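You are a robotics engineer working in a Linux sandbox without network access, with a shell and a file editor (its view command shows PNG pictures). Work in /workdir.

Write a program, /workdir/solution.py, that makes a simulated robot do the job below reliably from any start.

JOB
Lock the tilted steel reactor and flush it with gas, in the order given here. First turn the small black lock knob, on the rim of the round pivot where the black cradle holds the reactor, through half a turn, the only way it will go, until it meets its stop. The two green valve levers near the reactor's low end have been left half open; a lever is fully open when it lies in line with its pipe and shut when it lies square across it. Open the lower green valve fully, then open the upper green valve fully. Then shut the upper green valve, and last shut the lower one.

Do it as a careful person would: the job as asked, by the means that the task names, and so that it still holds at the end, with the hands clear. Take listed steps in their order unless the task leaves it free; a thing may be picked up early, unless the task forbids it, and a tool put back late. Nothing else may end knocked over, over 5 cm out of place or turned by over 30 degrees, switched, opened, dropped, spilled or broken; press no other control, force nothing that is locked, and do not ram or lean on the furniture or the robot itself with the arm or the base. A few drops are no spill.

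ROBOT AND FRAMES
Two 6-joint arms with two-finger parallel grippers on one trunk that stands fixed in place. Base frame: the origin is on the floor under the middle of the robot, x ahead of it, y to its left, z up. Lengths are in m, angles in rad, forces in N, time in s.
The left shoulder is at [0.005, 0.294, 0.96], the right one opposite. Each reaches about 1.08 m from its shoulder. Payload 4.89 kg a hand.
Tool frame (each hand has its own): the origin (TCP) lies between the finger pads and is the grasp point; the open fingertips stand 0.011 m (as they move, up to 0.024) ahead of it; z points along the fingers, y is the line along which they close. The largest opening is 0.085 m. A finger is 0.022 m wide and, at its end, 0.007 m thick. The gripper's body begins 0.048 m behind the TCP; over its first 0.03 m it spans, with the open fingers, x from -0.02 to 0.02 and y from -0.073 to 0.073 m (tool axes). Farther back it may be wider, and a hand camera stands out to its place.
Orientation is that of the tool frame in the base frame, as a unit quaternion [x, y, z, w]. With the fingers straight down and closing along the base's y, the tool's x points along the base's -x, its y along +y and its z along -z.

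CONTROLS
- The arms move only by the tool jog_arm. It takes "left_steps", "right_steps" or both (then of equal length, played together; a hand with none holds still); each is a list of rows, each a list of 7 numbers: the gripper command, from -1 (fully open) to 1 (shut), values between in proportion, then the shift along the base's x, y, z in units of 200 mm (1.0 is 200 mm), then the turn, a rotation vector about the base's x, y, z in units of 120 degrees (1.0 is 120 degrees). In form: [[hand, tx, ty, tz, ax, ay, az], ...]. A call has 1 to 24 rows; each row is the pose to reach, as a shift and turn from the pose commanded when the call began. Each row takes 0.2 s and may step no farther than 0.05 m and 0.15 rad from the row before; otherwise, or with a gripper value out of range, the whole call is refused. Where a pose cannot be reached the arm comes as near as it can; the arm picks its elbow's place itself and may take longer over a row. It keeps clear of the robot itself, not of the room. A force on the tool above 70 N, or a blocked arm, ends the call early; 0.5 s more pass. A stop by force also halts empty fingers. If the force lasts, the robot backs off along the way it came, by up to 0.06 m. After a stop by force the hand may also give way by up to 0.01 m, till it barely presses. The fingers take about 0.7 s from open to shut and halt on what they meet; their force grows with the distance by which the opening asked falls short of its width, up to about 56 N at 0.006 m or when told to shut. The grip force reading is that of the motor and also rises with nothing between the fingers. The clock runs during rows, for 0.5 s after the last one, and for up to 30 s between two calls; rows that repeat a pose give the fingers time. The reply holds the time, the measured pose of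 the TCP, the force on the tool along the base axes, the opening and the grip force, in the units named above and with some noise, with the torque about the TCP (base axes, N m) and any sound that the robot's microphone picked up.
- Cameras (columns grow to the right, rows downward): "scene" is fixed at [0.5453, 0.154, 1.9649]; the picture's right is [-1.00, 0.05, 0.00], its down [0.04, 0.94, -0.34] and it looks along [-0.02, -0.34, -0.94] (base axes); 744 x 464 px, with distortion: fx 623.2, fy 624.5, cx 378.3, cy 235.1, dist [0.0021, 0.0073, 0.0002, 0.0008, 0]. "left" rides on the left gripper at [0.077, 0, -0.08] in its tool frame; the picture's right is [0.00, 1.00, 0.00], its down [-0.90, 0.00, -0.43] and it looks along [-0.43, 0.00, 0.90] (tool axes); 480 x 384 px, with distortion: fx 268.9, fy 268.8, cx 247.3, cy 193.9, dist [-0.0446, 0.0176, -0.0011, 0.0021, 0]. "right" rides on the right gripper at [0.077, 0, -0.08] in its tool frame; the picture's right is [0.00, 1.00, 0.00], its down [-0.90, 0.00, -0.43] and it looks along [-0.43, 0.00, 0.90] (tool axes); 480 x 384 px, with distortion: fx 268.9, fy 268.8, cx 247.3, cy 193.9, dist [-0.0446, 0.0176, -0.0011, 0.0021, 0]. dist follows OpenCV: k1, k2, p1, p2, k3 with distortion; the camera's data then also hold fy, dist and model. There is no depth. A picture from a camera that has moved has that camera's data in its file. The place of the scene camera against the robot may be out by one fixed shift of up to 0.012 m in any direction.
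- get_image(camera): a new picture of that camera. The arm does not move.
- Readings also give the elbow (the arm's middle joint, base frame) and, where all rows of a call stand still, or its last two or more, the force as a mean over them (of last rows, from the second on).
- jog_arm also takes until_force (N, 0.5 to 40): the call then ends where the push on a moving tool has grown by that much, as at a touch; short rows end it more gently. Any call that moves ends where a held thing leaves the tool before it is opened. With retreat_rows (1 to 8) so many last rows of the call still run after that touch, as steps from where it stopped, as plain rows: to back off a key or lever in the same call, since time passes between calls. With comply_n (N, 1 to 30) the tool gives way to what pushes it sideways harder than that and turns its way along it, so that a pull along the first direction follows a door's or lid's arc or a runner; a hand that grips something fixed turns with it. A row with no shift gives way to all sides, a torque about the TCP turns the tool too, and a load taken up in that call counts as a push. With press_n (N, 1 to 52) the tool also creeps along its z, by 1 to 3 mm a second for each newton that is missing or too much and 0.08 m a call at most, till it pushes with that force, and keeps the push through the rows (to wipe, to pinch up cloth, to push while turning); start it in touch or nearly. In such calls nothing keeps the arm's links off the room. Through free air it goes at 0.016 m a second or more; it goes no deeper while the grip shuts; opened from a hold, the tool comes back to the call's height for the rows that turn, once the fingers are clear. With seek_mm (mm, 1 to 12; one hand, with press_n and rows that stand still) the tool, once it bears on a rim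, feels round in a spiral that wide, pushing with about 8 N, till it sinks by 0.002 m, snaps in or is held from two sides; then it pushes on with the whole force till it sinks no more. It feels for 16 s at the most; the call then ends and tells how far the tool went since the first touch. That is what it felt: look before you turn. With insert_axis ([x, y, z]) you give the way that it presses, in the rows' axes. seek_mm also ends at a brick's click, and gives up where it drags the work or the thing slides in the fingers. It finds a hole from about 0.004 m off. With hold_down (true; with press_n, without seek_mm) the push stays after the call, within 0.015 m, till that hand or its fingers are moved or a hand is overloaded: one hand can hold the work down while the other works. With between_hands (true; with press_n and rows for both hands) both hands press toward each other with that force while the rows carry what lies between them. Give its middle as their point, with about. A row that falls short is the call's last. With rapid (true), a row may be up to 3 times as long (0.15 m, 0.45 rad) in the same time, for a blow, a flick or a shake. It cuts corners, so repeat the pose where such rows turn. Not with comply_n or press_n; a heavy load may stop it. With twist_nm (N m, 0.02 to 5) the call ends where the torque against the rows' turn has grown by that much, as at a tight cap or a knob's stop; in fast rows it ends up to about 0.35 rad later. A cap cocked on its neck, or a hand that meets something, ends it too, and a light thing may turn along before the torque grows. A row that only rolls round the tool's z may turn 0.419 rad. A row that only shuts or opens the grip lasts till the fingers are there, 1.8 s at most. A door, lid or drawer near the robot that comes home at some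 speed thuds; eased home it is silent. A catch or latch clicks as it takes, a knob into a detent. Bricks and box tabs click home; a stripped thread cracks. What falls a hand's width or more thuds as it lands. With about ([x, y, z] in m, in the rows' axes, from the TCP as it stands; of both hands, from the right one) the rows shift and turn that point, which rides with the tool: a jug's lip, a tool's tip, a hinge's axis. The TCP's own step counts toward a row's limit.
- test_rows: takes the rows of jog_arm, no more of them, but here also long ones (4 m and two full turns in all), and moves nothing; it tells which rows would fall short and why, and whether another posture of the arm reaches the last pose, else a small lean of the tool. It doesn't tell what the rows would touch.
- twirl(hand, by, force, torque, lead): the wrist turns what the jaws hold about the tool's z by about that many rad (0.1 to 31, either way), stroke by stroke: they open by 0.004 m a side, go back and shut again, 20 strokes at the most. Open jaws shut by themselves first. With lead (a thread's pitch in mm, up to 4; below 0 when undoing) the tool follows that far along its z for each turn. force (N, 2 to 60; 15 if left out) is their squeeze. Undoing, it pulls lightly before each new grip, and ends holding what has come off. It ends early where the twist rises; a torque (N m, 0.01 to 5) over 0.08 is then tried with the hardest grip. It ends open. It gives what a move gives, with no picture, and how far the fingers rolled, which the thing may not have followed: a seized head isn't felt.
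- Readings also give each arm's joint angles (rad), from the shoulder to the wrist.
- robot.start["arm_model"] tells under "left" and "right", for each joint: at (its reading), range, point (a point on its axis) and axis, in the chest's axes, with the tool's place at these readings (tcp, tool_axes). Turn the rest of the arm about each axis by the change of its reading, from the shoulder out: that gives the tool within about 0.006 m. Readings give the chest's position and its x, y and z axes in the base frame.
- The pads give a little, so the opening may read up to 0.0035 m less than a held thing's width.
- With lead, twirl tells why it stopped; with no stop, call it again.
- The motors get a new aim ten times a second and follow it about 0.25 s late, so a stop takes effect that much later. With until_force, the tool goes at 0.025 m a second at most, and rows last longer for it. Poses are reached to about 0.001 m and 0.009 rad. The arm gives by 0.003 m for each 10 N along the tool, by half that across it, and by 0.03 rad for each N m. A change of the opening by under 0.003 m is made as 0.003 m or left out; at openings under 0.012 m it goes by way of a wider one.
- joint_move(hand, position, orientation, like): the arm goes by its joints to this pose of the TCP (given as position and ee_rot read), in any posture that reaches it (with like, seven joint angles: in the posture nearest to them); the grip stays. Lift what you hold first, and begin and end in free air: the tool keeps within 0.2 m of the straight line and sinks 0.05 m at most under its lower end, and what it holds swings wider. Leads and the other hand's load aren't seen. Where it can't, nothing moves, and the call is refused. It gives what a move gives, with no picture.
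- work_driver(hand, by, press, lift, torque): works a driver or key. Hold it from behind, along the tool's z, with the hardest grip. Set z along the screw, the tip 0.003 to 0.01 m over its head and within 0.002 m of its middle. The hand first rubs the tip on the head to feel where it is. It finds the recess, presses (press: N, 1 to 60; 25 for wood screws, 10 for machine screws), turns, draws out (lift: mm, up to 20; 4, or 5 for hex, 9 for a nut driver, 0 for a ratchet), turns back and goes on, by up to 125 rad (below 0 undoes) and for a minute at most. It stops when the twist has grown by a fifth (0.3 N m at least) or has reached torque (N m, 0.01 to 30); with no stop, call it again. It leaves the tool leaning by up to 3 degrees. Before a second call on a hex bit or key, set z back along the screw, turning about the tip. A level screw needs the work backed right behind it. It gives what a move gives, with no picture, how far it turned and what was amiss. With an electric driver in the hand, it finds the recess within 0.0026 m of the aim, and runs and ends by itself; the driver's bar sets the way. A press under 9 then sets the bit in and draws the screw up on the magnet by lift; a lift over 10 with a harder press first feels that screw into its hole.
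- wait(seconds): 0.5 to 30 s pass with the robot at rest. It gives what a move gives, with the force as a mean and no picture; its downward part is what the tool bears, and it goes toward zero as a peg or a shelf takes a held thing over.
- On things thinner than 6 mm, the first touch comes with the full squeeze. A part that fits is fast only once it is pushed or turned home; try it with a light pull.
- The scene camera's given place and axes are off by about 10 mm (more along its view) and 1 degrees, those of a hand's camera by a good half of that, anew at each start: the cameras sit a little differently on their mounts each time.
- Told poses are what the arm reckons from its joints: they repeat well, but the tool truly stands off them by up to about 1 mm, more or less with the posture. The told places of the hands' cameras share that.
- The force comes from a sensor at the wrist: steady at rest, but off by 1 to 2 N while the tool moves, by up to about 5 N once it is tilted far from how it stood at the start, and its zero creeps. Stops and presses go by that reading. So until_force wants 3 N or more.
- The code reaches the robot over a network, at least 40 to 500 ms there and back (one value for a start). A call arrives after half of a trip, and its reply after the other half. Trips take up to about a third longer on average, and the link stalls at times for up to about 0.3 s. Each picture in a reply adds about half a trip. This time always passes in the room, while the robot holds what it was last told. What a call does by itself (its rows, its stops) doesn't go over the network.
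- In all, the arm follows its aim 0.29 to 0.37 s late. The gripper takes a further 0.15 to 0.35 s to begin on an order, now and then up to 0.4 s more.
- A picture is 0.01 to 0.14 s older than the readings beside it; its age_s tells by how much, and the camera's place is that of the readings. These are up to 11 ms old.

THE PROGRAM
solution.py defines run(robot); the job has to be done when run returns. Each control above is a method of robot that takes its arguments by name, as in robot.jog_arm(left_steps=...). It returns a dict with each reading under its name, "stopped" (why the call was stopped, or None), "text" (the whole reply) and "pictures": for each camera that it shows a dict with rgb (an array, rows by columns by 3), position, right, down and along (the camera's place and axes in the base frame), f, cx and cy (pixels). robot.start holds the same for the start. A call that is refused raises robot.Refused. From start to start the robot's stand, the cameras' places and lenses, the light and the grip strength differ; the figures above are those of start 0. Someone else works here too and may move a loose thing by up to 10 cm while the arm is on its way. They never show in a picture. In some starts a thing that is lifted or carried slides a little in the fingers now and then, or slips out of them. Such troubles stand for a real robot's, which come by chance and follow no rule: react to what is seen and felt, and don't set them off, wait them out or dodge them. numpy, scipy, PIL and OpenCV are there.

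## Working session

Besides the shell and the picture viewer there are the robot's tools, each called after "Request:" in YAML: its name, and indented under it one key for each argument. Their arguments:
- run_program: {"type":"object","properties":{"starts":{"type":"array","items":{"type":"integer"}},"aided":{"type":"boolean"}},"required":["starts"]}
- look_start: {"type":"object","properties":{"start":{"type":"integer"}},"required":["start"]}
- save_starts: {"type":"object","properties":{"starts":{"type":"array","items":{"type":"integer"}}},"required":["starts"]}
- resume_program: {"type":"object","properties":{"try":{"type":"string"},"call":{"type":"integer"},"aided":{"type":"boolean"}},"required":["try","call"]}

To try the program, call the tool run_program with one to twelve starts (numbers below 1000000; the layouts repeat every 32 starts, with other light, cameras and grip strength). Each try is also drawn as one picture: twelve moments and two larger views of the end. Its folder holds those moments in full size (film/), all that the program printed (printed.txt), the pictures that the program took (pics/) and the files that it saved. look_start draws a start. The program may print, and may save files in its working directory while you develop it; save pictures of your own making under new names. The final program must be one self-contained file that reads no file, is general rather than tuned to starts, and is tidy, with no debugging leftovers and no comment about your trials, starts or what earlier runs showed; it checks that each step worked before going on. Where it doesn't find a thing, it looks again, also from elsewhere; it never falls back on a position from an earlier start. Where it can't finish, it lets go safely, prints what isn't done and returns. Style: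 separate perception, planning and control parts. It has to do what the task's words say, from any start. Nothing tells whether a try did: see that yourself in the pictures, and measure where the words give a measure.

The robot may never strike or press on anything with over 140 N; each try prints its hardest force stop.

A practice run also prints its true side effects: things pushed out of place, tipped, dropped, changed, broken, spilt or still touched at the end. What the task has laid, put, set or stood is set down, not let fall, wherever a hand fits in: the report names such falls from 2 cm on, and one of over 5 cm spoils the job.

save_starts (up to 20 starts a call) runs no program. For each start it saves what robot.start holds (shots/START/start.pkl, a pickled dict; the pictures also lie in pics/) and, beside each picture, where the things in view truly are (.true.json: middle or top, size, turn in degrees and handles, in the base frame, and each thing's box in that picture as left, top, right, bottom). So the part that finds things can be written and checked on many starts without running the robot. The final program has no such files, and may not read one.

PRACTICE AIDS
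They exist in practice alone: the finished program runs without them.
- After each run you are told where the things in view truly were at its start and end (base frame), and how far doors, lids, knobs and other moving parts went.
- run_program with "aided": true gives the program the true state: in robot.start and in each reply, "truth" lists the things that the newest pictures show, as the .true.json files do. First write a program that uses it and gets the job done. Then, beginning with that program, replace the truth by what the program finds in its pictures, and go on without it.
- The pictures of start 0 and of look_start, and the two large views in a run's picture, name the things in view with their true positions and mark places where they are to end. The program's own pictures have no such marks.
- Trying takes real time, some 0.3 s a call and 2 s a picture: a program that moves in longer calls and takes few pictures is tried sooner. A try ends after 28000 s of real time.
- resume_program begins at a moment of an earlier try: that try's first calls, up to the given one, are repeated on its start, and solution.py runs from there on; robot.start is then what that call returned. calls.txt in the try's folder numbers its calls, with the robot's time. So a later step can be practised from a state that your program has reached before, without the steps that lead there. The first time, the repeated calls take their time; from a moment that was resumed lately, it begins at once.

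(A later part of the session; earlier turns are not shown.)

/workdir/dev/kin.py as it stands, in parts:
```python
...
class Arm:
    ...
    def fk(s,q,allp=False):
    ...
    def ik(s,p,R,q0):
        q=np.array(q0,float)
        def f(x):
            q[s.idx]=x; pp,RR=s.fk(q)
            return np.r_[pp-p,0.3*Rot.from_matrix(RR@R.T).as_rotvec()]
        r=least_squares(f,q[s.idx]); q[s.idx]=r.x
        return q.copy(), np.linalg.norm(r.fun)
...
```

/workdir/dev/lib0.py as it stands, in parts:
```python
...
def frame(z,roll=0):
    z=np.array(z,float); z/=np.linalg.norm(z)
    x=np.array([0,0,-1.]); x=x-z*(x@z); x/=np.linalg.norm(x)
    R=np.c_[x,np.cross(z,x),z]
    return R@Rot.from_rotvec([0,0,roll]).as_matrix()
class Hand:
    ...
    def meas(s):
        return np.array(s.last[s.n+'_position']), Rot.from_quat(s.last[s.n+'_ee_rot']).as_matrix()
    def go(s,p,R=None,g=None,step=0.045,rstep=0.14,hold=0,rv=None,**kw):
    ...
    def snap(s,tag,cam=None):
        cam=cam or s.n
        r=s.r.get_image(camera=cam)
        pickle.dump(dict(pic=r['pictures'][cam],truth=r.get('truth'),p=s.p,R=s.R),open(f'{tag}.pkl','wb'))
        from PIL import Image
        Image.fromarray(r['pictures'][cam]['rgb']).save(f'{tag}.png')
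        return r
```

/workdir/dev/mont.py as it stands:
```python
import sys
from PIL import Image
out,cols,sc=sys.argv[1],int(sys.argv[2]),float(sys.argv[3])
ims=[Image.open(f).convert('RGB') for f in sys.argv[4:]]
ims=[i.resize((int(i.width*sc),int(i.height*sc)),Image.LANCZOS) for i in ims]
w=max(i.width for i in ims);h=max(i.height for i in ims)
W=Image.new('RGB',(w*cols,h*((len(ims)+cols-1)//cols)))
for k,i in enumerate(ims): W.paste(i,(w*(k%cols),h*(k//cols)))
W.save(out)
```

View /tmp/m.png

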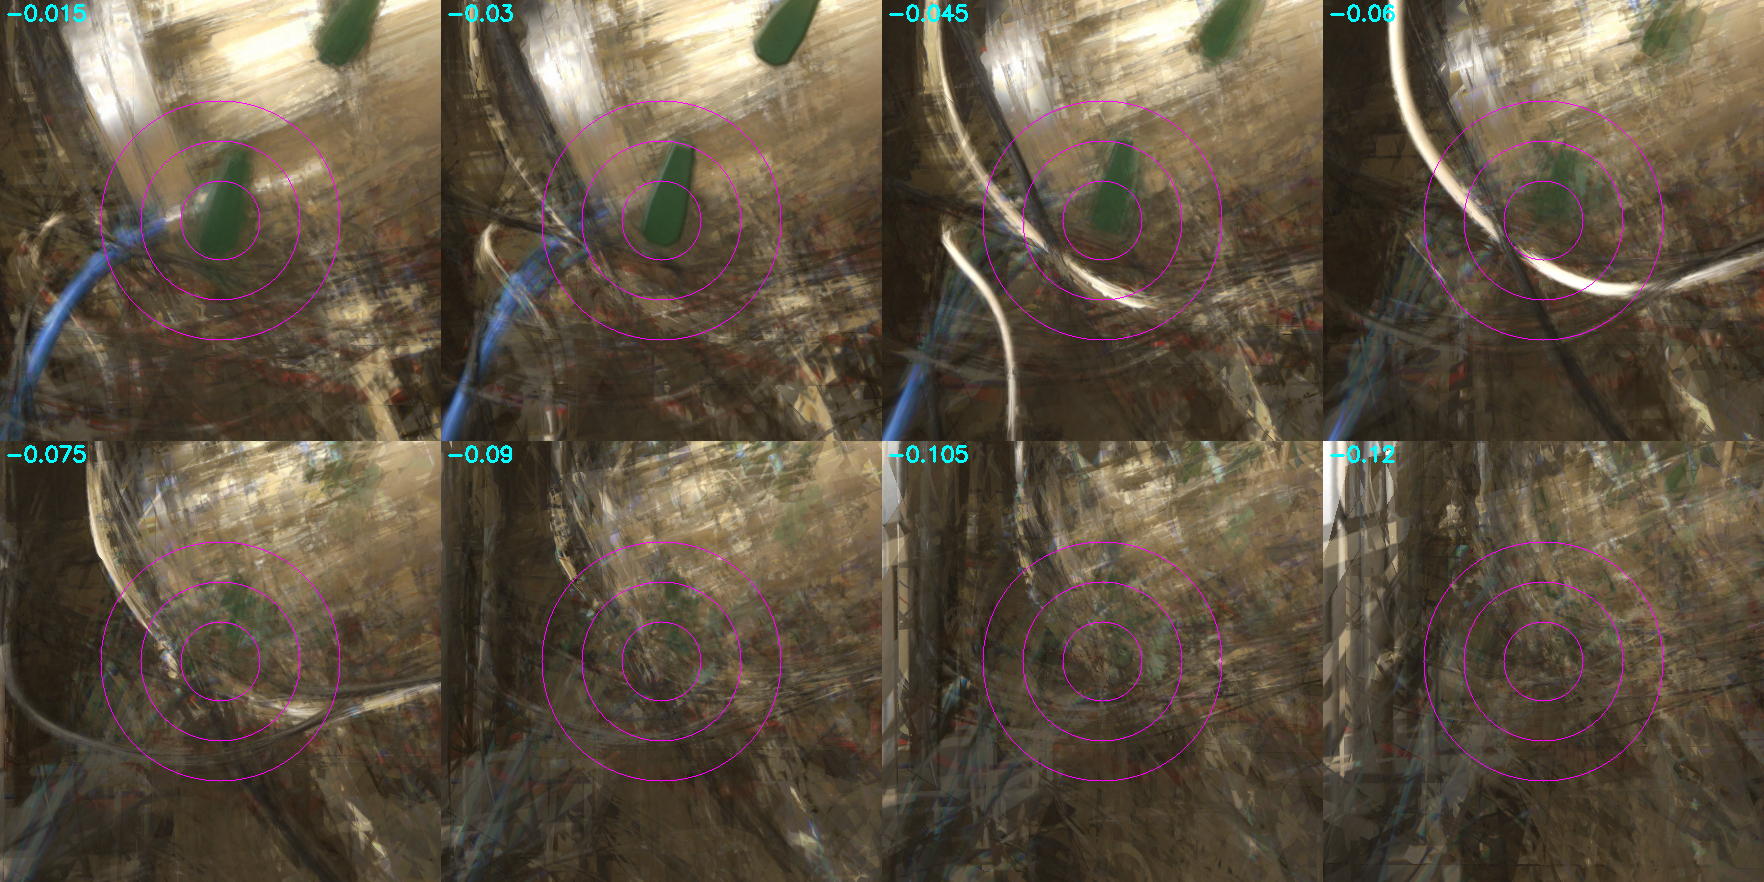

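```bash
cd /workdir; sed -n '/^class Arm/,/^def frame/p' dev/kin.py | sed '$d' > /tmp/arm.txt; (echo "from scipy.optimize import least_squares"; cat /tmp/arm.txt) > dev/lib1.py
cat >> dev/lib1.py <<'E'
n=np.array([np.cos(np.radians(15)),-np.sin(np.radians(15)),0]); up=np.array([0,0,1.]); rr=np.cross(n,up)
def ang(r):
    return {t['name'][:9]:t['now'] for t in r['truth'] if 'now' in t and ('knob' in t['name'] or 'valve' in t['name'])}
E
cat > dev/p3.py <<'E'
def run(robot):
    L=Hand(robot,'left'); Rr=Hand(robot,'right')
    Rr.go([0.25,-0.42,1.38])
    A=Arm(robot.start,'left')
    P=np.array([0.38,0.06,1.28]); R=frame(n,np.pi)
    q,e=A.ik(P,R,[0.75,0.6,0,2.0,0.9,-2.05,0]); print(q,e,A.fk(q,True)[2])
    L.last=robot.joint_move(hand='left',position=P.tolist(),orientation=Rot.from_matrix(R).as_quat().tolist(),like=q.tolist())
    print(L.last['text'])
    L.p,L.R=P,R
    r=L.snap('c0'); L.snap('s0','scene')
    tr={t['name']:t for t in r['truth']}
    K=np.array(tr['tilt lock knob']['centre'])
    Rr.go([0.43,-0.36,1.3],frame([.6,.7,-.5],0))
    L.go(K-n*.08,frame(n,np.pi-np.pi/2),g=0.0-0.15)
    L.snap('c1'); L.snap('r1','right')
    L.go(K-n*.012,hold=1)
    L.snap('c2'); L.snap('r2','right')
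E
cat dev/lib0.py dev/lib1.py dev/p3.py > solution.py
```

```text
(no output)
```

Request:
run_program:
  starts: [0]
  aided: true

```text
start 0: the program ran to its end; ended at 15 s after 11 calls; force stops 0; side effects: none; picture: runs/005_start0/film.png
truly, at the start (base frame, m): tilt lock knob middle [0.641, -0.136, 1.234], turned to 180.0 degrees (shut 0.0, open 180.0); lower green vent valve middle [0.709, 0.014, 1.117], turned to 45.0 degrees (shut 0.0, open 90.0); upper green gas valve middle [0.694, -0.044, 1.205], turned to 45.0 degrees (shut 0.0, open 90.0); cream water tube middle [0.629, 0.238, 1.261]; blue gas tube middle [0.681, 0.211, 1.418]; white water tube middle [0.68, 0.22, 1.269]; white sensor tube middle [0.662, -0.099, 1.298]; transmitter cable middle [0.69, -0.139, 1.288]; thin white tube middle [0.705, 0.145, 1.219]; red mains switch middle [0.697, 0.319, 1.246], turned to 0.0 degrees (shut 0.0, open 90.0); black sensor cable middle [0.668, -0.119, 1.165]; black mains lead middle [0.74, 0.144, 1.225]; grey data cable middle [0.722, 0.138, 1.15]; white pump hose middle [0.612, 0.482, 1.311]; level pump switch middle [0.716, 0.32, 1.172], turned to -12.0 degrees (shut -12.0, open 12.0)
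truly, at the end (base frame, m): tilt lock knob middle [0.641, -0.136, 1.234], turned to 180.0 degrees (shut 0.0, open 180.0); lower green vent valve middle [0.709, 0.014, 1.117], turned to 45.0 degrees (shut 0.0, open 90.0); upper green gas valve middle [0.694, -0.044, 1.205], turned to 45.0 degrees (shut 0.0, open 90.0); white sensor tube middle [0.662, -0.099, 1.298]; transmitter cable middle [0.69, -0.139, 1.288]; black sensor cable middle [0.668, -0.119, 1.165]; flow meter cable middle [0.684, -0.189, 1.055]; steel reactor middle [0.811, -0.246, 1.256], turned to -2.9 degrees (shut -4.0, open 8.0); white thermocouple wire middle [0.597, -0.189, 1.011]; trace heater lead middle [0.667, -0.344, 1.046]; thin white tube middle [0.705, 0.145, 1.219]; black mains lead middle [0.74, 0.144, 1.225]; grey data cable middle [0.722, 0.138, 1.15]; red vent line lever middle [0.87, -0.174, 1.059], turned to 0.0 degrees (shut 0.0, open 80.0); sampler ring pin middle [0.762, -0.089, 0.946], slid to -0.0 (shut 0.0, open 0.014); black valve cable middle [0.93, -0.08, 1.378]
truly, parts that move: tilt lock knob turns from 0 (shut) to 180 (open) degrees: 180 at the start, 180 to 180 on the way, 180 at the end; lower green vent valve turns from 0 (shut) to 90 (open) degrees: 45 at the start, 45 to 45 on the way, 45 at the end; upper green gas valve turns from 0 (shut) to 90 (open) degrees: 45 at the start, 45 to 45 on the way, 45 at the end; red mains switch turns from 0 (shut) to 90 (open) degrees: 0 at the start, 0 to 0 on the way, 0 at the end; level pump switch turns from -12 (shut) to 12 (open) degrees: -12 at the start, -12 to -12 on the way, -12 at the end; level pump cover turns from 0 (shut) to 100 (open) degrees: 0 at the start, 0 to 0 on the way, 0 at the end; black sample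 valve wheel turns from 0 (shut) to 180 (open) degrees: 0 at the start, 0 to 0 on the way, 0 at the end; steel reactor turns from -4 (shut) to 8 (open) degrees: -2.9 at the start, -2.9 to -2.9 on the way, -2.9 at the end
right t 2.0 p [ 0.25   -0.4199  1.3798] err [ 0.      0.0001 -0.0002] rerr [ 0.002 -0.002 -0.   ] F [0.5, -0.3, 0.0] T [0.04, 0.06, 0.02] w 0.0851 0.0 q [-0.791, -0.545, 0.0, 1.25, 0.703, 1.567, -0.791]
[ 0.8413 -0.269   0.      1.8133 -0.0264 -2.1503 -0.0001] 2.20736158731985e-12 [array([0.0602, 0.4199, 0.9599]), array([-0.0427,  0.3279,  0.9599]), array([-0.0203,  0.4994,  1.3696]), array([0.2409, 0.2072, 1.38  ]), array([0.1462, 0.1226, 1.38  ]), array([0.2428, 0.0968, 1.28  ])]
time: 7.1
left_position: [0.3802, 0.0602, 1.2801]
left_ee_rot: [0.701, -0.094, 0.701, 0.091]
left_wrist_force: [0.1, -1.2, -1.7]
left_wrist_torque: [0.04, -0.2, 0.2]
left_gripper_width: 0.0851
left_grip_force: 0.0
left_joint angles: [0.84, -0.271, 0.0, 1.815, -0.026, -2.147, -0.005]
left_elbow: [-0.0209, 0.5, 1.37]
right_position: [0.2497, -0.4201, 1.3799]
right_ee_rot: [0.0, 1.0, 0.001, 0.0]
right_wrist_force: [0.1, -0.2, -0.1]
right_wrist_torque: [0.03, 0.03, 0.0]
right_gripper_width: 0.0851
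right_grip_force: 0.1
right_joint angles: [-0.787, -0.545, 0.0, 1.25, 0.705, 1.569, -0.787]
right_elbow: [-0.09, -0.259, 1.323]
chest position: [0.0002, -0.0002, 0.9599]
chest axes: [[1.0, 0.0, 0.0], [0.0, 1.0, 0.0001], [0.0, -0.0001, 1.0]]
right t 10.2 p [ 0.4295 -0.3598  1.3001] err [-0.0005  0.0002  0.0001] rerr [-0.0002  0.0016  0.0002] F [-0.6, -1.5, 3.6] T [-0.22, 0.43, 0.18] w 0.0851 0.1 q [-0.974, -0.599, 0.0, 1.784, 0.737, 0.559, -2.086]
left t 13.3 p [ 0.5641 -0.1154  1.2338] err [ 0.0004 -0.0001 -0.0002] rerr [-0.0028  0.0014 -0.0019] F [-0.4, -0.8, -1.8] T [0.04, -0.19, 0.18] w 0.0492 0.1 q [0.801, 0.326, 0.0, 1.318, 0.073, -2.108, 1.574]
left t 15.0 p [ 0.6293 -0.1327  1.2342] err [-0.0001  0.0002  0.0002] rerr [-0.0031 -0.0006 -0.0039] F [-0.1, -1.1, -1.8] T [0.05, -0.21, 0.18] w 0.0492 0.1 q [0.742, 0.452, 0.0, 1.14, 0.023, -2.047, 1.573]
```

```bash
cd /workdir; R=runs/005_start0; python3 dev/mont.py /tmp/m.png 3 1 $R/c0.png $R/c1.png $R/c2.png $R/s0.png $R/r1.png $R/r2.png; cat $R/calls.txt
```

```text
1 2.0 s jog_arm
2 7.1 s joint_move
3 7.2 s get_image
4 7.3 s get_image
5 10.2 s jog_arm
6 13.3 s jog_arm
7 13.4 s get_image
8 13.6 s get_image
9 15.0 s jog_arm
10 15.1 s get_image
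11 15.3 s get_image
```

View /tmp/m.png

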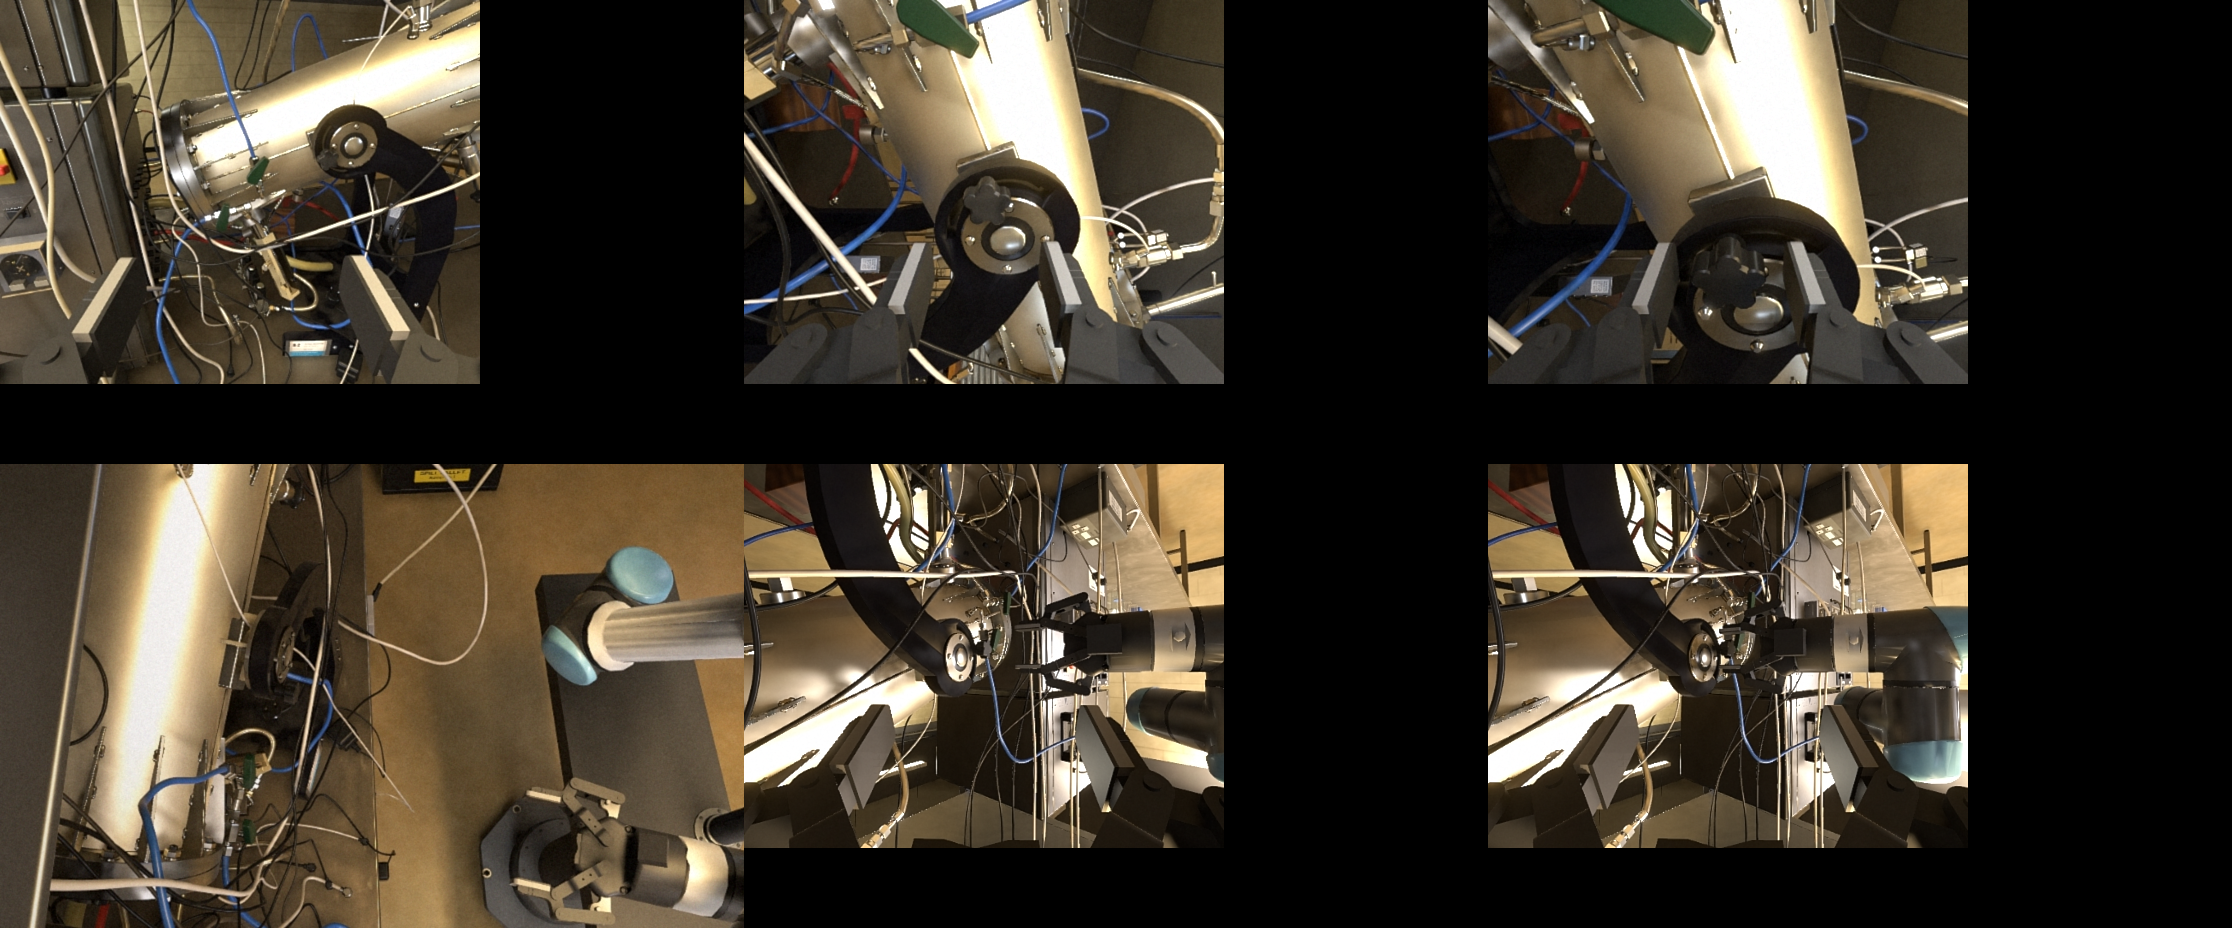

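```bash
cd /workdir; cat >> dev/lib1.py <<'E'
def camframe(deg): return frame(n,np.radians(270-deg))
def wrench(L):
    F=np.array(L.last['left_wrist_force']); T=np.array(L.last['left_wrist_torque'])
    return np.array([F@rr,F@up,F@n]), np.array([T@rr,T@up,T@n])
def camang(L):
    x=L.meas()[1][:,0]; return np.degrees(np.arctan2(x@up,x@rr))
import io,contextlib
def quiet(f,*a,**k):
    with contextlib.redirect_stdout(io.StringIO()): return f(*a,**k)
def rep(L,tag,pic=True):
    F,T=wrench(L)
    a=ang(L.snap(tag)) if pic else ''
    print(tag,'t',L.last['time'],'ang %.1f'%camang(L),'F',F.round(1),'T',T.round(2),'w',L.last['left_gripper_width'],L.last['left_grip_force'],a,L.last['stopped'] or '', [l for l in L.last['text'].split('\n') if 'sound' in l or 'hear' in l])
E
cat > dev/p4.py <<'E'
def run(robot):
    L=Hand(robot,'left'); Rr=Hand(robot,'right')
    K=np.array([0.641,-0.136,1.234])
    L.g=-.15
    quiet(L.go,K-n*.012,camframe(148),hold=3); rep(L,'k0')
    quiet(L.go,L.p,g=1,hold=5); rep(L,'k1')
    T0=wrench(L)[1][2]
    for i,a in enumerate([146,143,138,128,108,88,58,28,-2,-12,-20,-26,-30,-33,-36,-39,-42,-45,-48]):
        quiet(L.go,L.p,camframe(a),hold=2,twist_nm=1.2); rep(L,f'k_{i}')
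        if abs(wrench(L)[1][2]-T0)>1.2: break
    quiet(L.go,L.p,g=-.15,hold=5); rep(L,'k2')
    quiet(L.go,K-n*.1); rep(L,'k3')
    quiet(L.go,K-n*.1,camframe(90)); rep(L,'k4')
E
cat dev/lib0.py dev/lib1.py dev/p4.py > solution.py
```

```text
(no output)
```

Request:
resume_program:
  try: "005_start0"
  call: 11
  aided: true

```text
start 0: the program ran to its end; ended at 64 s after 48 calls; force stops 0; side effects: none; picture: runs/006_start0/film.png
truly, at the start (base frame, m): tilt lock knob middle [0.641, -0.136, 1.234], turned to 180.0 degrees (shut 0.0, open 180.0); lower green vent valve middle [0.709, 0.014, 1.117], turned to 45.0 degrees (shut 0.0, open 90.0); upper green gas valve middle [0.694, -0.044, 1.205], turned to 45.0 degrees (shut 0.0, open 90.0); cream water tube middle [0.629, 0.238, 1.261]; blue gas tube middle [0.681, 0.211, 1.418]; white water tube middle [0.68, 0.22, 1.269]; white sensor tube middle [0.662, -0.099, 1.298]; transmitter cable middle [0.69, -0.139, 1.288]; thin white tube middle [0.705, 0.145, 1.219]; red mains switch middle [0.697, 0.319, 1.246], turned to 0.0 degrees (shut 0.0, open 90.0); black sensor cable middle [0.668, -0.119, 1.165]; black mains lead middle [0.74, 0.144, 1.225]; grey data cable middle [0.722, 0.138, 1.15]; white pump hose middle [0.612, 0.482, 1.311]; level pump switch middle [0.716, 0.32, 1.172], turned to -12.0 degrees (shut -12.0, open 12.0)
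truly, at the end (base frame, m): tilt lock knob middle [0.641, -0.136, 1.234], turned to 16.3 degrees (shut 0.0, open 180.0); lower green vent valve middle [0.709, 0.014, 1.117], turned to 45.0 degrees (shut 0.0, open 90.0); upper green gas valve middle [0.694, -0.044, 1.205], turned to 45.0 degrees (shut 0.0, open 90.0); white sensor tube middle [0.662, -0.099, 1.298]; black sensor cable middle [0.668, -0.119, 1.165]; transmitter cable middle [0.69, -0.139, 1.288]; flow meter cable middle [0.684, -0.189, 1.055]; white thermocouple wire middle [0.597, -0.189, 1.011]; steel reactor middle [0.811, -0.246, 1.256], turned to -2.9 degrees (shut -4.0, open 8.0); thin white tube middle [0.705, 0.145, 1.219]; grey data cable middle [0.722, 0.138, 1.15]; black mains lead middle [0.74, 0.144, 1.225]; trace heater lead middle [0.667, -0.344, 1.046]; black sample valve wheel middle [0.656, -0.533, 1.115], turned to 0.0 degrees (shut 0.0, open 180.0); white water tube middle [0.68, 0.22, 1.269]; cream water tube middle [0.629, 0.238, 1.261]
truly, parts that move: tilt lock knob turns from 0 (shut) to 180 (open) degrees: 180 at the start, 16.3 to 180 on the way, 16.3 at the end; lower green vent valve turns from 0 (shut) to 90 (open) degrees: 45 at the start, 45 to 45 on the way, 45 at the end; upper green gas valve turns from 0 (shut) to 90 (open) degrees: 45 at the start, 45 to 45 on the way, 45 at the end; red mains switch turns from 0 (shut) to 90 (open) degrees: 0 at the start, 0 to 0 on the way, 0 at the end; level pump switch turns from -12 (shut) to 12 (open) degrees: -12 at the start, -12 to -12 on the way, -12 at the end; level pump cover turns from 0 (shut) to 100 (open) degrees: 0 at the start, 0 to 0 on the way, 0 at the end; black sample valve wheel turns from 0 (shut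) to 180 (open) degrees: 0 at the start, 0 to 0 on the way, 0 at the end; steel reactor turns from -4 (shut) to 8 (open) degrees: -2.9 at the start, -2.9 to -2.9 on the way, -2.9 at the end
  0.  ] w 0.0296 55.7 {'tilt lock': 138.5, 'lower gre': 45.0, 'upper gre': 45.0, 'black sam': 0.0}  []
k_5 t 30.6 ang 87.9 F [-3.7 -1.7 -0.4] T [ 0.16 -0.72  0.01] w 0.0296 55.6 {'tilt lock': 118.3, 'lower gre': 45.0, 'upper gre': 45.0, 'black sam': 0.0}  []
k_6 t 32.7 ang 57.9 F [-2.1 -1.9 -0.4] T [0.61 0.68 0.08] w 0.0296 55.7 {'tilt lock': 88.3, 'lower gre': 45.0, 'upper gre': 45.0, 'black sam': 0.0}  []
k_7 t 34.8 ang 28.2 F [-3.6 -0.4  0.3] T [-0.79 -0.22 -0.16] w 0.0296 55.4 {'tilt lock': 58.7, 'lower gre': 45.0, 'upper gre': 45.0}  []
k_8 t 36.9 ang -1.2 F [ 1.4 -0.8  0.4] T [-0.69  0.18 -0.52] w 0.0296 55.4 {'tilt lock': 30.8, 'lower gre': 45.0, 'upper gre': 45.0}  []
k_9 t 39.0 ang -10.8 F [ 1.1 -1.7  0.9] T [ 0.39  0.14 -0.58] w 0.03 56.2 {'tilt lock': 22.7, 'lower gre': 45.0, 'upper gre': 45.0}  []
k_10 t 40.5 ang -18.6 F [ 0.9 -1.7  3.3] T [-0.04  0.22 -0.92] w 0.03 55.8 {'tilt lock': 16.7, 'lower gre': 45.0, 'upper gre': 45.0}  []
k_11 t 42.0 ang -25.0 F [ 1.2 -2.1  0.7] T [-0.2   0.25 -0.66] w 0.03 55.2 {'tilt lock': 16.7, 'lower gre': 45.0, 'upper gre': 45.0}  []
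k_12 t 44.7 ang -29.5 F [ 0.4 -5.8  2.4] T [ 0.61  0.03 -0.13] w 0.03 55.7 {'tilt lock': 16.6, 'lower gre': 45.0, 'upper gre': 45.0}  []
k_13 t 46.2 ang -32.3 F [ 0.2 -8.6  2.3] T [ 0.47  0.1  -0.27] w 0.0296 55.8 {'tilt lock': 16.6, 'lower gre': 45.0, 'upper gre': 45.0}  []
k_14 t 47.7 ang -35.6 F [-0.1 -7.8  2.9] T [ 0.06  0.21 -0.21] w 0.0292 56.2 {'tilt lock': 16.5, 'lower gre': 45.0, 'upper gre': 45.0}  []
k_15 t 49.2 ang -37.8 F [-1.2 -8.4  2.9] T [ 0.46 -0.02 -0.5 ] w 0.0292 55.7 {'tilt lock': 16.5, 'lower gre': 45.0, 'upper gre': 45.0}  []
k_16 t 50.8 ang -40.9 F [-2.2 -7.8  1.7] T [-0.03  0.34 -0.74] w 0.0292 56.3 {'tilt lock': 16.4, 'lower gre': 45.0, 'upper gre': 45.0}  []
k_17 t 52.3 ang -43.6 F [-0.2 -6.8  3.1] T [ 0.01  0.23 -0.85] w 0.0292 55.6 {'tilt lock': 16.4, 'lower gre': 45.0, 'upper gre': 45.0}  []
k_18 t 53.8 ang -46.3 F [-2.8 -7.9  1.9] T [ 0.53 -0.2  -0.69] w 0.0296 55.4 {'tilt lock': 16.3, 'lower gre': 45.0, 'upper gre': 45.0}  []
k2 t 58.0 ang -48.0 F [ 0.7 -1.8  0.4] T [0.18 0.13 0.09] w 0.0492 0.1 {'tilt lock': 16.3, 'lower gre': 45.0, 'upper gre': 45.0}  []
k3 t 59.2 ang -48.0 F [ 1.2 -1.9  0.8] T [0.19 0.22 0.09] w 0.0492 0.1 {'tilt lock': 16.3, 'lower gre': 45.0, 'upper gre': 45.0, 'black sam': 0.0}  []
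k4 t 63.7 ang 89.9 F [ 1.  -2.1  0.3] T [0.22 0.18 0.1 ] w 0.0492 0.1 {'tilt lock': 16.3, 'lower gre': 45.0, 'upper gre': 45.0, 'black sam': 0.0}  []
```

```bash
cd /workdir; R=runs/006_start0; head -8 $R/printed.txt | cut -c1-150; python3 dev/mont.py /tmp/m.png 4 1 $R/k1.png $R/k_5.png $R/k_8.png $R/k_10.png $R/k_12.png $R/k_18.png $R/k3.png $R/k4.png; cat $R/calls.txt | sed -n '12,60p' | tr '\n' ';'
```

```text
k0 t 17.6 ang 147.8 F [ 0.9 -2.   0.5] T [0.2  0.18 0.08] w 0.0492 0.1 {'tilt lock': 180.0, 'lower gre': 45.0, 'upper gre': 45.0}  []
k1 t 20.5 ang 147.7 F [ 1.  -1.6 -0.2] T [-0.73  0.73 -0.03] w 0.0296 55.5 {'tilt lock': 179.6, 'lower gre': 45.0, 'upper gre': 45.0}  []
k_0 t 22.0 ang 145.9 F [ 2.  -1.   0.8] T [-0.31  0.55  0.08] w 0.0296 55.7 {'tilt lock': 177.4, 'lower gre': 45.0, 'upper gre': 45.0}  []
k_1 t 23.5 ang 142.9 F [-0.2 -1.9 -0.3] T [ 0.91 -0.38  0.08] w 0.0296 56.4 {'tilt lock': 174.0, 'lower gre': 45.0, 'upper gre': 45.0}  []
k_2 t 25.0 ang 137.9 F [ 1.1 -2.   0.1] T [-0.61  0.83  0.  ] w 0.0296 56.3 {'tilt lock': 168.8, 'lower gre': 45.0, 'upper gre': 45.0}  []
k_3 t 26.8 ang 128.0 F [ 2.1 -1.8 -0.4] T [-0.55  1.07 -0.02] w 0.0296 55.3 {'tilt lock': 158.6, 'lower gre': 45.0, 'upper gre': 45.0}  []
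k_4 t 28.7 ang 108.1 F [ 2.7 -1.7  0.4] T [-0.02  0.79  0.  ] w 0.0296 55.7 {'tilt lock': 138.5, 'lower gre': 45.0, 'upper gre': 45.0, 'black sam': 0.
k_5 t 30.6 ang 87.9 F [-3.7 -1.7 -0.4] T [ 0.16 -0.72  0.01] w 0.0296 55.6 {'tilt lock': 118.3, 'lower gre': 45.0, 'upper gre': 45.0, 'black sam': 0.0
12 17.6 s jog_arm;13 17.7 s get_image;14 20.5 s jog_arm;15 20.6 s get_image;16 22.0 s jog_arm;17 22.1 s get_image;18 23.5 s jog_arm;19 23.6 s get_image;20 25.0 s jog_arm;21 25.1 s get_image;22 26.8 s jog_arm;23 26.9 s get_image;24 28.7 s jog_arm;25 28.8 s get_image;26 30.6 s jog_arm;27 30.7 s get_image;28 32.7 s jog_arm;29 32.8 s get_image;30 34.8 s jog_arm;31 34.9 s get_image;32 36.9 s jog_arm;33 37.0 s get_image;34 39.0 s jog_arm;35 39.1 s get_image;36 40.5 s jog_arm;37 40.6 s get_image;38 42.0 s jog_arm;39 42.1 s get_image;40 44.7 s jog_arm;41 44.8 s get_image;42 46.2 s jog_arm;43 46.3 s get_image;44 47.7 s jog_arm;45 47.8 s get_image;46 49.2 s jog_arm;47 49.4 s get_image;48 50.8 s jog_arm;49 50.9 s get_image;50 52.3 s jog_arm;51 52.4 s get_image;52 53.8 s jog_arm;53 53.8 s get_image;54 58.0 s jog_arm;55 58.0 s get_image;56 59.2 s jog_arm;57 59.3 s get_image;58 63.7 s jog_arm;59 63.8 s get_image;
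```

View /tmp/m.png

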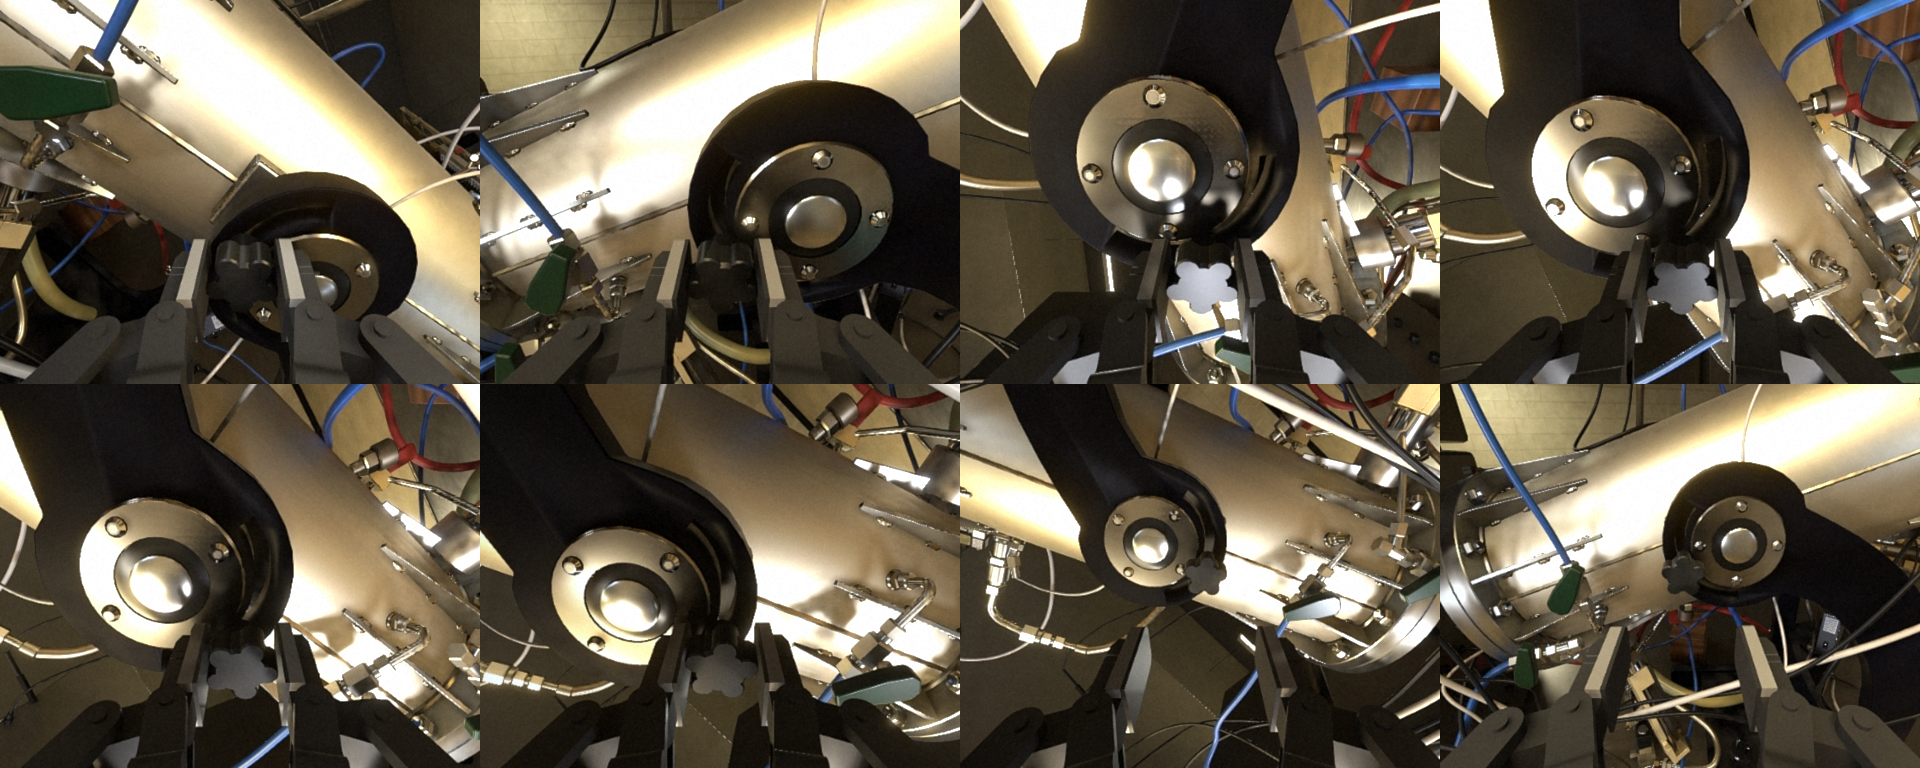

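```bash
cd /workdir; cat >> dev/lib1.py <<'E'
def gw(w): return float(np.clip(1-2*w/0.0851,-1,1))
def samp(L,k=4):
    out=[]
    for i in range(k):
        L.last=L.r.wait(seconds=0.5); out.append(np.r_[wrench(L)])
    out=np.array(out); print('   mean',out.mean(0).round(2),'sd',out.std(0).round(2),L.last['left_gripper_width'],L.last['left_grip_force'])
E
cat > dev/p5.py <<'E'
def run(robot):
    L=Hand(robot,'left')
    K=np.array([0.641,-0.136,1.234])
    L.g=-.15
    quiet(L.go,K-n*.012,camframe(90),hold=3); samp(L)
    for d in (.020,.016,.012,.009):
        quiet(L.go,K-n*d,g=gw(.045),hold=3)
        for w in (.030,.027,0):
            quiet(L.go,L.p,g=gw(w),hold=3); print(d,w,end=''); samp(L,5)
        quiet(L.go,L.p,g=gw(.045),hold=3)
    print(L.last['text'])
    print(robot.wait(seconds=1)['text'])
E
cat dev/lib0.py dev/lib1.py dev/p5.py > solution.py
```

```text
(no output)
```

Request:
resume_program:
  try: "005_start0"
  call: 11
  aided: true

```text
start 0: the program ran to its end; ended at 125 s after 86 calls; force stops 0; side effects: none; picture: runs/007_start0/film.png
truly, at the start (base frame, m): tilt lock knob middle [0.641, -0.136, 1.234], turned to 180.0 degrees (shut 0.0, open 180.0); lower green vent valve middle [0.709, 0.014, 1.117], turned to 45.0 degrees (shut 0.0, open 90.0); upper green gas valve middle [0.694, -0.044, 1.205], turned to 45.0 degrees (shut 0.0, open 90.0); cream water tube middle [0.629, 0.238, 1.261]; blue gas tube middle [0.681, 0.211, 1.418]; white water tube middle [0.68, 0.22, 1.269]; white sensor tube middle [0.662, -0.099, 1.298]; transmitter cable middle [0.69, -0.139, 1.288]; thin white tube middle [0.705, 0.145, 1.219]; red mains switch middle [0.697, 0.319, 1.246], turned to 0.0 degrees (shut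 0.0, open 90.0); black sensor cable middle [0.668, -0.119, 1.165]; black mains lead middle [0.74, 0.144, 1.225]; grey data cable middle [0.722, 0.138, 1.15]; white pump hose middle [0.612, 0.482, 1.311]; level pump switch middle [0.716, 0.32, 1.172], turned to -12.0 degrees (shut -12.0, open 12.0)
truly, at the end (base frame, m): tilt lock knob middle [0.641, -0.136, 1.234], turned to 180.0 degrees (shut 0.0, open 180.0); lower green vent valve middle [0.709, 0.014, 1.117], turned to 45.0 degrees (shut 0.0, open 90.0); upper green gas valve middle [0.694, -0.044, 1.205], turned to 45.0 degrees (shut 0.0, open 90.0); white sensor tube middle [0.662, -0.099, 1.298]; transmitter cable middle [0.69, -0.139, 1.288]; black sensor cable middle [0.668, -0.119, 1.165]; flow meter cable middle [0.684, -0.189, 1.055]; steel reactor middle [0.811, -0.246, 1.256], turned to -2.9 degrees (shut -4.0, open 8.0); white thermocouple wire middle [0.597, -0.189, 1.011]; trace heater lead middle [0.667, -0.344, 1.046]; thin white tube middle [0.705, 0.145, 1.219]; black mains lead middle [0.74, 0.144, 1.225]; red vent line lever middle [0.87, -0.174, 1.059], turned to 0.0 degrees (shut 0.0, open 80.0); grey data cable middle [0.722, 0.138, 1.15]; sampler ring pin middle [0.762, -0.089, 0.946], slid to -0.0 (shut 0.0, open 0.014); black valve cable middle [0.93, -0.08, 1.378]
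truly, parts that move: tilt lock knob turns from 0 (shut) to 180 (open) degrees: 180 at the start, 180 to 180 on the way, 180 at the end; lower green vent valve turns from 0 (shut) to 90 (open) degrees: 45 at the start, 45 to 45 on the way, 45 at the end; upper green gas valve turns from 0 (shut) to 90 (open) degrees: 45 at the start, 45 to 45 on the way, 45 at the end; red mains switch turns from 0 (shut) to 90 (open) degrees: 0 at the start, 0 to 0 on the way, 0 at the end; level pump switch turns from -12 (shut) to 12 (open) degrees: -12 at the start, -12 to -12 on the way, -12 at the end; steel reactor turns from -4 (shut) to 8 (open) degrees: -2.9 at the start, -2.9 to -2.9 on the way, -2.9 at the end; red vent line lever turns from 0 (shut) to 80 (open) degrees: 0 at the start, 0 to 0 on the way, 0 at the end; sampler ring pin slides from 0 (shut) to 14 (open) mm: -0 at the start, -0 to -0 on the way, -0 at the end
9 -2.08 -0.54  0.24  0.13  0.1 ] sd [0.44 0.17 0.27 0.04 0.14 0.01] 0.0289 17.0
0.016 0   mean [-3.31 -1.92 -0.23  0.26  0.14  0.11] sd [0.77 0.17 0.94 0.04 0.74 0.05] 0.0289 54.5
0.012 0.03   mean [ 0.35 -1.76  0.16  0.18  0.23  0.09] sd [0.07 0.14 0.14 0.02 0.02 0.  ] 0.0307 0.1
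0.012 0.027   mean [-2.62 -1.98 -0.66  0.22  0.4   0.1 ] sd [0.52 0.07 0.36 0.01 0.13 0.02] 0.0289 16.6
0.012 0   mean [-3.69 -2.06 -0.29  0.27 -0.2   0.07] sd [1.2  0.1  0.45 0.03 0.64 0.04] 0.0289 54.2
0.009 0.03   mean [-0.22 -2.78 -2.36  0.2   0.17  0.08] sd [0.14 0.12 0.18 0.02 0.01 0.01] 0.0307 1.1
0.009 0.027   mean [-0.85 -2.38 -3.31  0.23  0.19  0.09] sd [0.51 0.12 0.13 0.05 0.18 0.02] 0.0289 15.9
0.009 0   mean [-1.38 -2.12 -3.12  0.23 -0.12  0.07] sd [0.81 0.13 0.29 0.04 0.69 0.06] 0.0289 54.5
time: 123.6
left_position: [0.6316, -0.1324, 1.234]
left_ee_rot: [0.701, -0.092, 0.701, 0.091]
left_wrist_force: [0.0, -1.4, -2.2]
left_mean force: [-0.09, -1.22, -2.33]
left_wrist_torque: [0.01, -0.26, 0.23]
left_gripper_width: 0.0455
left_grip_force: 0.0
left_joint angles: [0.74, 0.457, 0.0, 1.131, 0.019, -2.051, -0.002]
left_elbow: [0.1938, 0.2879, 1.3408]
right_position: [0.4295, -0.36, 1.3]
right_ee_rot: [-0.358, 0.781, 0.214, 0.464]
right_wrist_force: [-0.9, -0.8, 3.5]
right_mean force: [-0.89, -0.98, 3.44]
right_wrist_torque: [-0.23, 0.4, 0.1]
right_gripper_width: 0.0851
right_grip_force: 0.0
right_joint angles: [-0.974, -0.599, 0.0, 1.784, 0.737, 0.559, -2.084]
right_elbow: [-0.069, -0.2179, 1.311]
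left joints allow a turn about the tool's z of: [2.967, -2.967]
chest position: [0.0002, -0.0001, 0.9599]
chest axes: [[1.0, 0.0, 0.0], [0.0, 1.0, 0.0], [0.0, 0.0, 1.0]]
time: 125.2
left_position: [0.6316, -0.1324, 1.234]
left_ee_rot: [0.701, -0.093, 0.701, 0.092]
left_wrist_force: [-0.1, -1.2, -2.4]
left_mean force: [-0.07, -1.27, -2.28]
left_wrist_torque: [0.02, -0.28, 0.2]
left_gripper_width: 0.0455
left_grip_force: 0.0
left_joint angles: [0.74, 0.457, 0.0, 1.131, 0.019, -2.051, -0.002]
left_elbow: [0.1938, 0.2879, 1.3408]
right_position: [0.4295, -0.36, 1.3]
right_ee_rot: [-0.358, 0.781, 0.214, 0.464]
right_wrist_force: [-0.9, -1.4, 3.5]
right_mean force: [-0.9, -0.99, 3.41]
right_wrist_torque: [-0.2, 0.39, 0.16]
right_gripper_width: 0.0851
right_grip_force: 0.1
right_joint angles: [-0.974, -0.599, 0.0, 1.784, 0.737, 0.559, -2.084]
right_elbow: [-0.069, -0.2179, 1.311]
chest position: [0.0002, -0.0001, 0.9599]
chest axes: [[1.0, 0.0, 0.0], [0.0, 1.0, 0.0], [0.0, 0.0, 1.0]]
```

```bash
cd /workdir; head -13 runs/007_start0/printed.txt
```

```text
   mean [ 0.72 -1.98  0.4   0.22  0.15  0.09] sd [0.11 0.08 0.05 0.02 0.01 0.  ] 0.0492 0.0
0.02 0.03   mean [-1.89 -1.72  0.4   0.18  0.19  0.1 ] sd [0.1  0.2  0.07 0.03 0.01 0.  ] 0.0303 1.5
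0.02 0.027   mean [-3.14 -1.16 -0.26  0.19  0.3   0.15] sd [0.32 0.16 0.12 0.02 0.17 0.02] 0.0289 17.0
0.02 0   mean [-3.26 -1.5  -0.11  0.2   0.38  0.12] sd [0.55 0.41 0.79 0.03 0.53 0.04] 0.0289 55.1
0.016 0.03   mean [-1.62 -2.3   0.    0.26  0.23  0.09] sd [0.13 0.17 0.12 0.03 0.02 0.01] 0.03 1.5
0.016 0.027   mean [-2.79 -2.08 -0.54  0.24  0.13  0.1 ] sd [0.44 0.17 0.27 0.04 0.14 0.01] 0.0289 17.0
0.016 0   mean [-3.31 -1.92 -0.23  0.26  0.14  0.11] sd [0.77 0.17 0.94 0.04 0.74 0.05] 0.0289 54.5
0.012 0.03   mean [ 0.35 -1.76  0.16  0.18  0.23  0.09] sd [0.07 0.14 0.14 0.02 0.02 0.  ] 0.0307 0.1
0.012 0.027   mean [-2.62 -1.98 -0.66  0.22  0.4   0.1 ] sd [0.52 0.07 0.36 0.01 0.13 0.02] 0.0289 16.6
0.012 0   mean [-3.69 -2.06 -0.29  0.27 -0.2   0.07] sd [1.2  0.1  0.45 0.03 0.64 0.04] 0.0289 54.2
0.009 0.03   mean [-0.22 -2.78 -2.36  0.2   0.17  0.08] sd [0.14 0.12 0.18 0.02 0.01 0.01] 0.0307 1.1
0.009 0.027   mean [-0.85 -2.38 -3.31  0.23  0.19  0.09] sd [0.51 0.12 0.13 0.05 0.18 0.02] 0.0289 15.9
0.009 0   mean [-1.38 -2.12 -3.12  0.23 -0.12  0.07] sd [0.81 0.13 0.29 0.04 0.69 0.06] 0.0289 54.5
```

```bash
cd /workdir; cat > dev/p6.py <<'E'
def run(robot):
    L=Hand(robot,'left')
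    K=np.array([0.641,-0.136,1.234])
    L.g=gw(.045)
    quiet(L.go,K-n*.012,camframe(120),hold=3); rep(L,'a')
    quiet(L.go,L.p,g=1,hold=3); rep(L,'a')
    for a in (115,110,105,100,90,70):
        quiet(L.go,L.p,camframe(a)); rep(L,'b')
    samp(L,5)
    for a in (75,80,85,90,100,110,120,130,140,150):
        quiet(L.go,L.p,camframe(a)); rep(L,'c')
    quiet(L.go,L.p,camframe(40)); rep(L,'d')
    quiet(L.go,L.p,g=gw(.04),hold=3); quiet(L.go,L.p,camframe(90)); rep(L,'e')
    L.last=robot.twirl(hand='left',by=1.0,force=60,torque=2.0); print(L.last['text'][:300], L.last['text'][-300:]); rep(L,'f')
E
cat dev/lib0.py dev/lib1.py dev/p6.py > solution.py; sed -i "s/{t\['name'\]\[:9\]:t\['now'\] for t in r\['truth'\] if 'now' in t and ('knob' in t\['name'\] or 'valve' in t\['name'\])}/{t['name'][:2]:t['now'] for t in r['truth'] if 'now' in t and ('knob' in t['name'] or 'green' in t['name'])}/" dev/lib1.py;  cat dev/lib0.py dev/lib1.py dev/p6.py > solution.py
```

```text
(no output)
```

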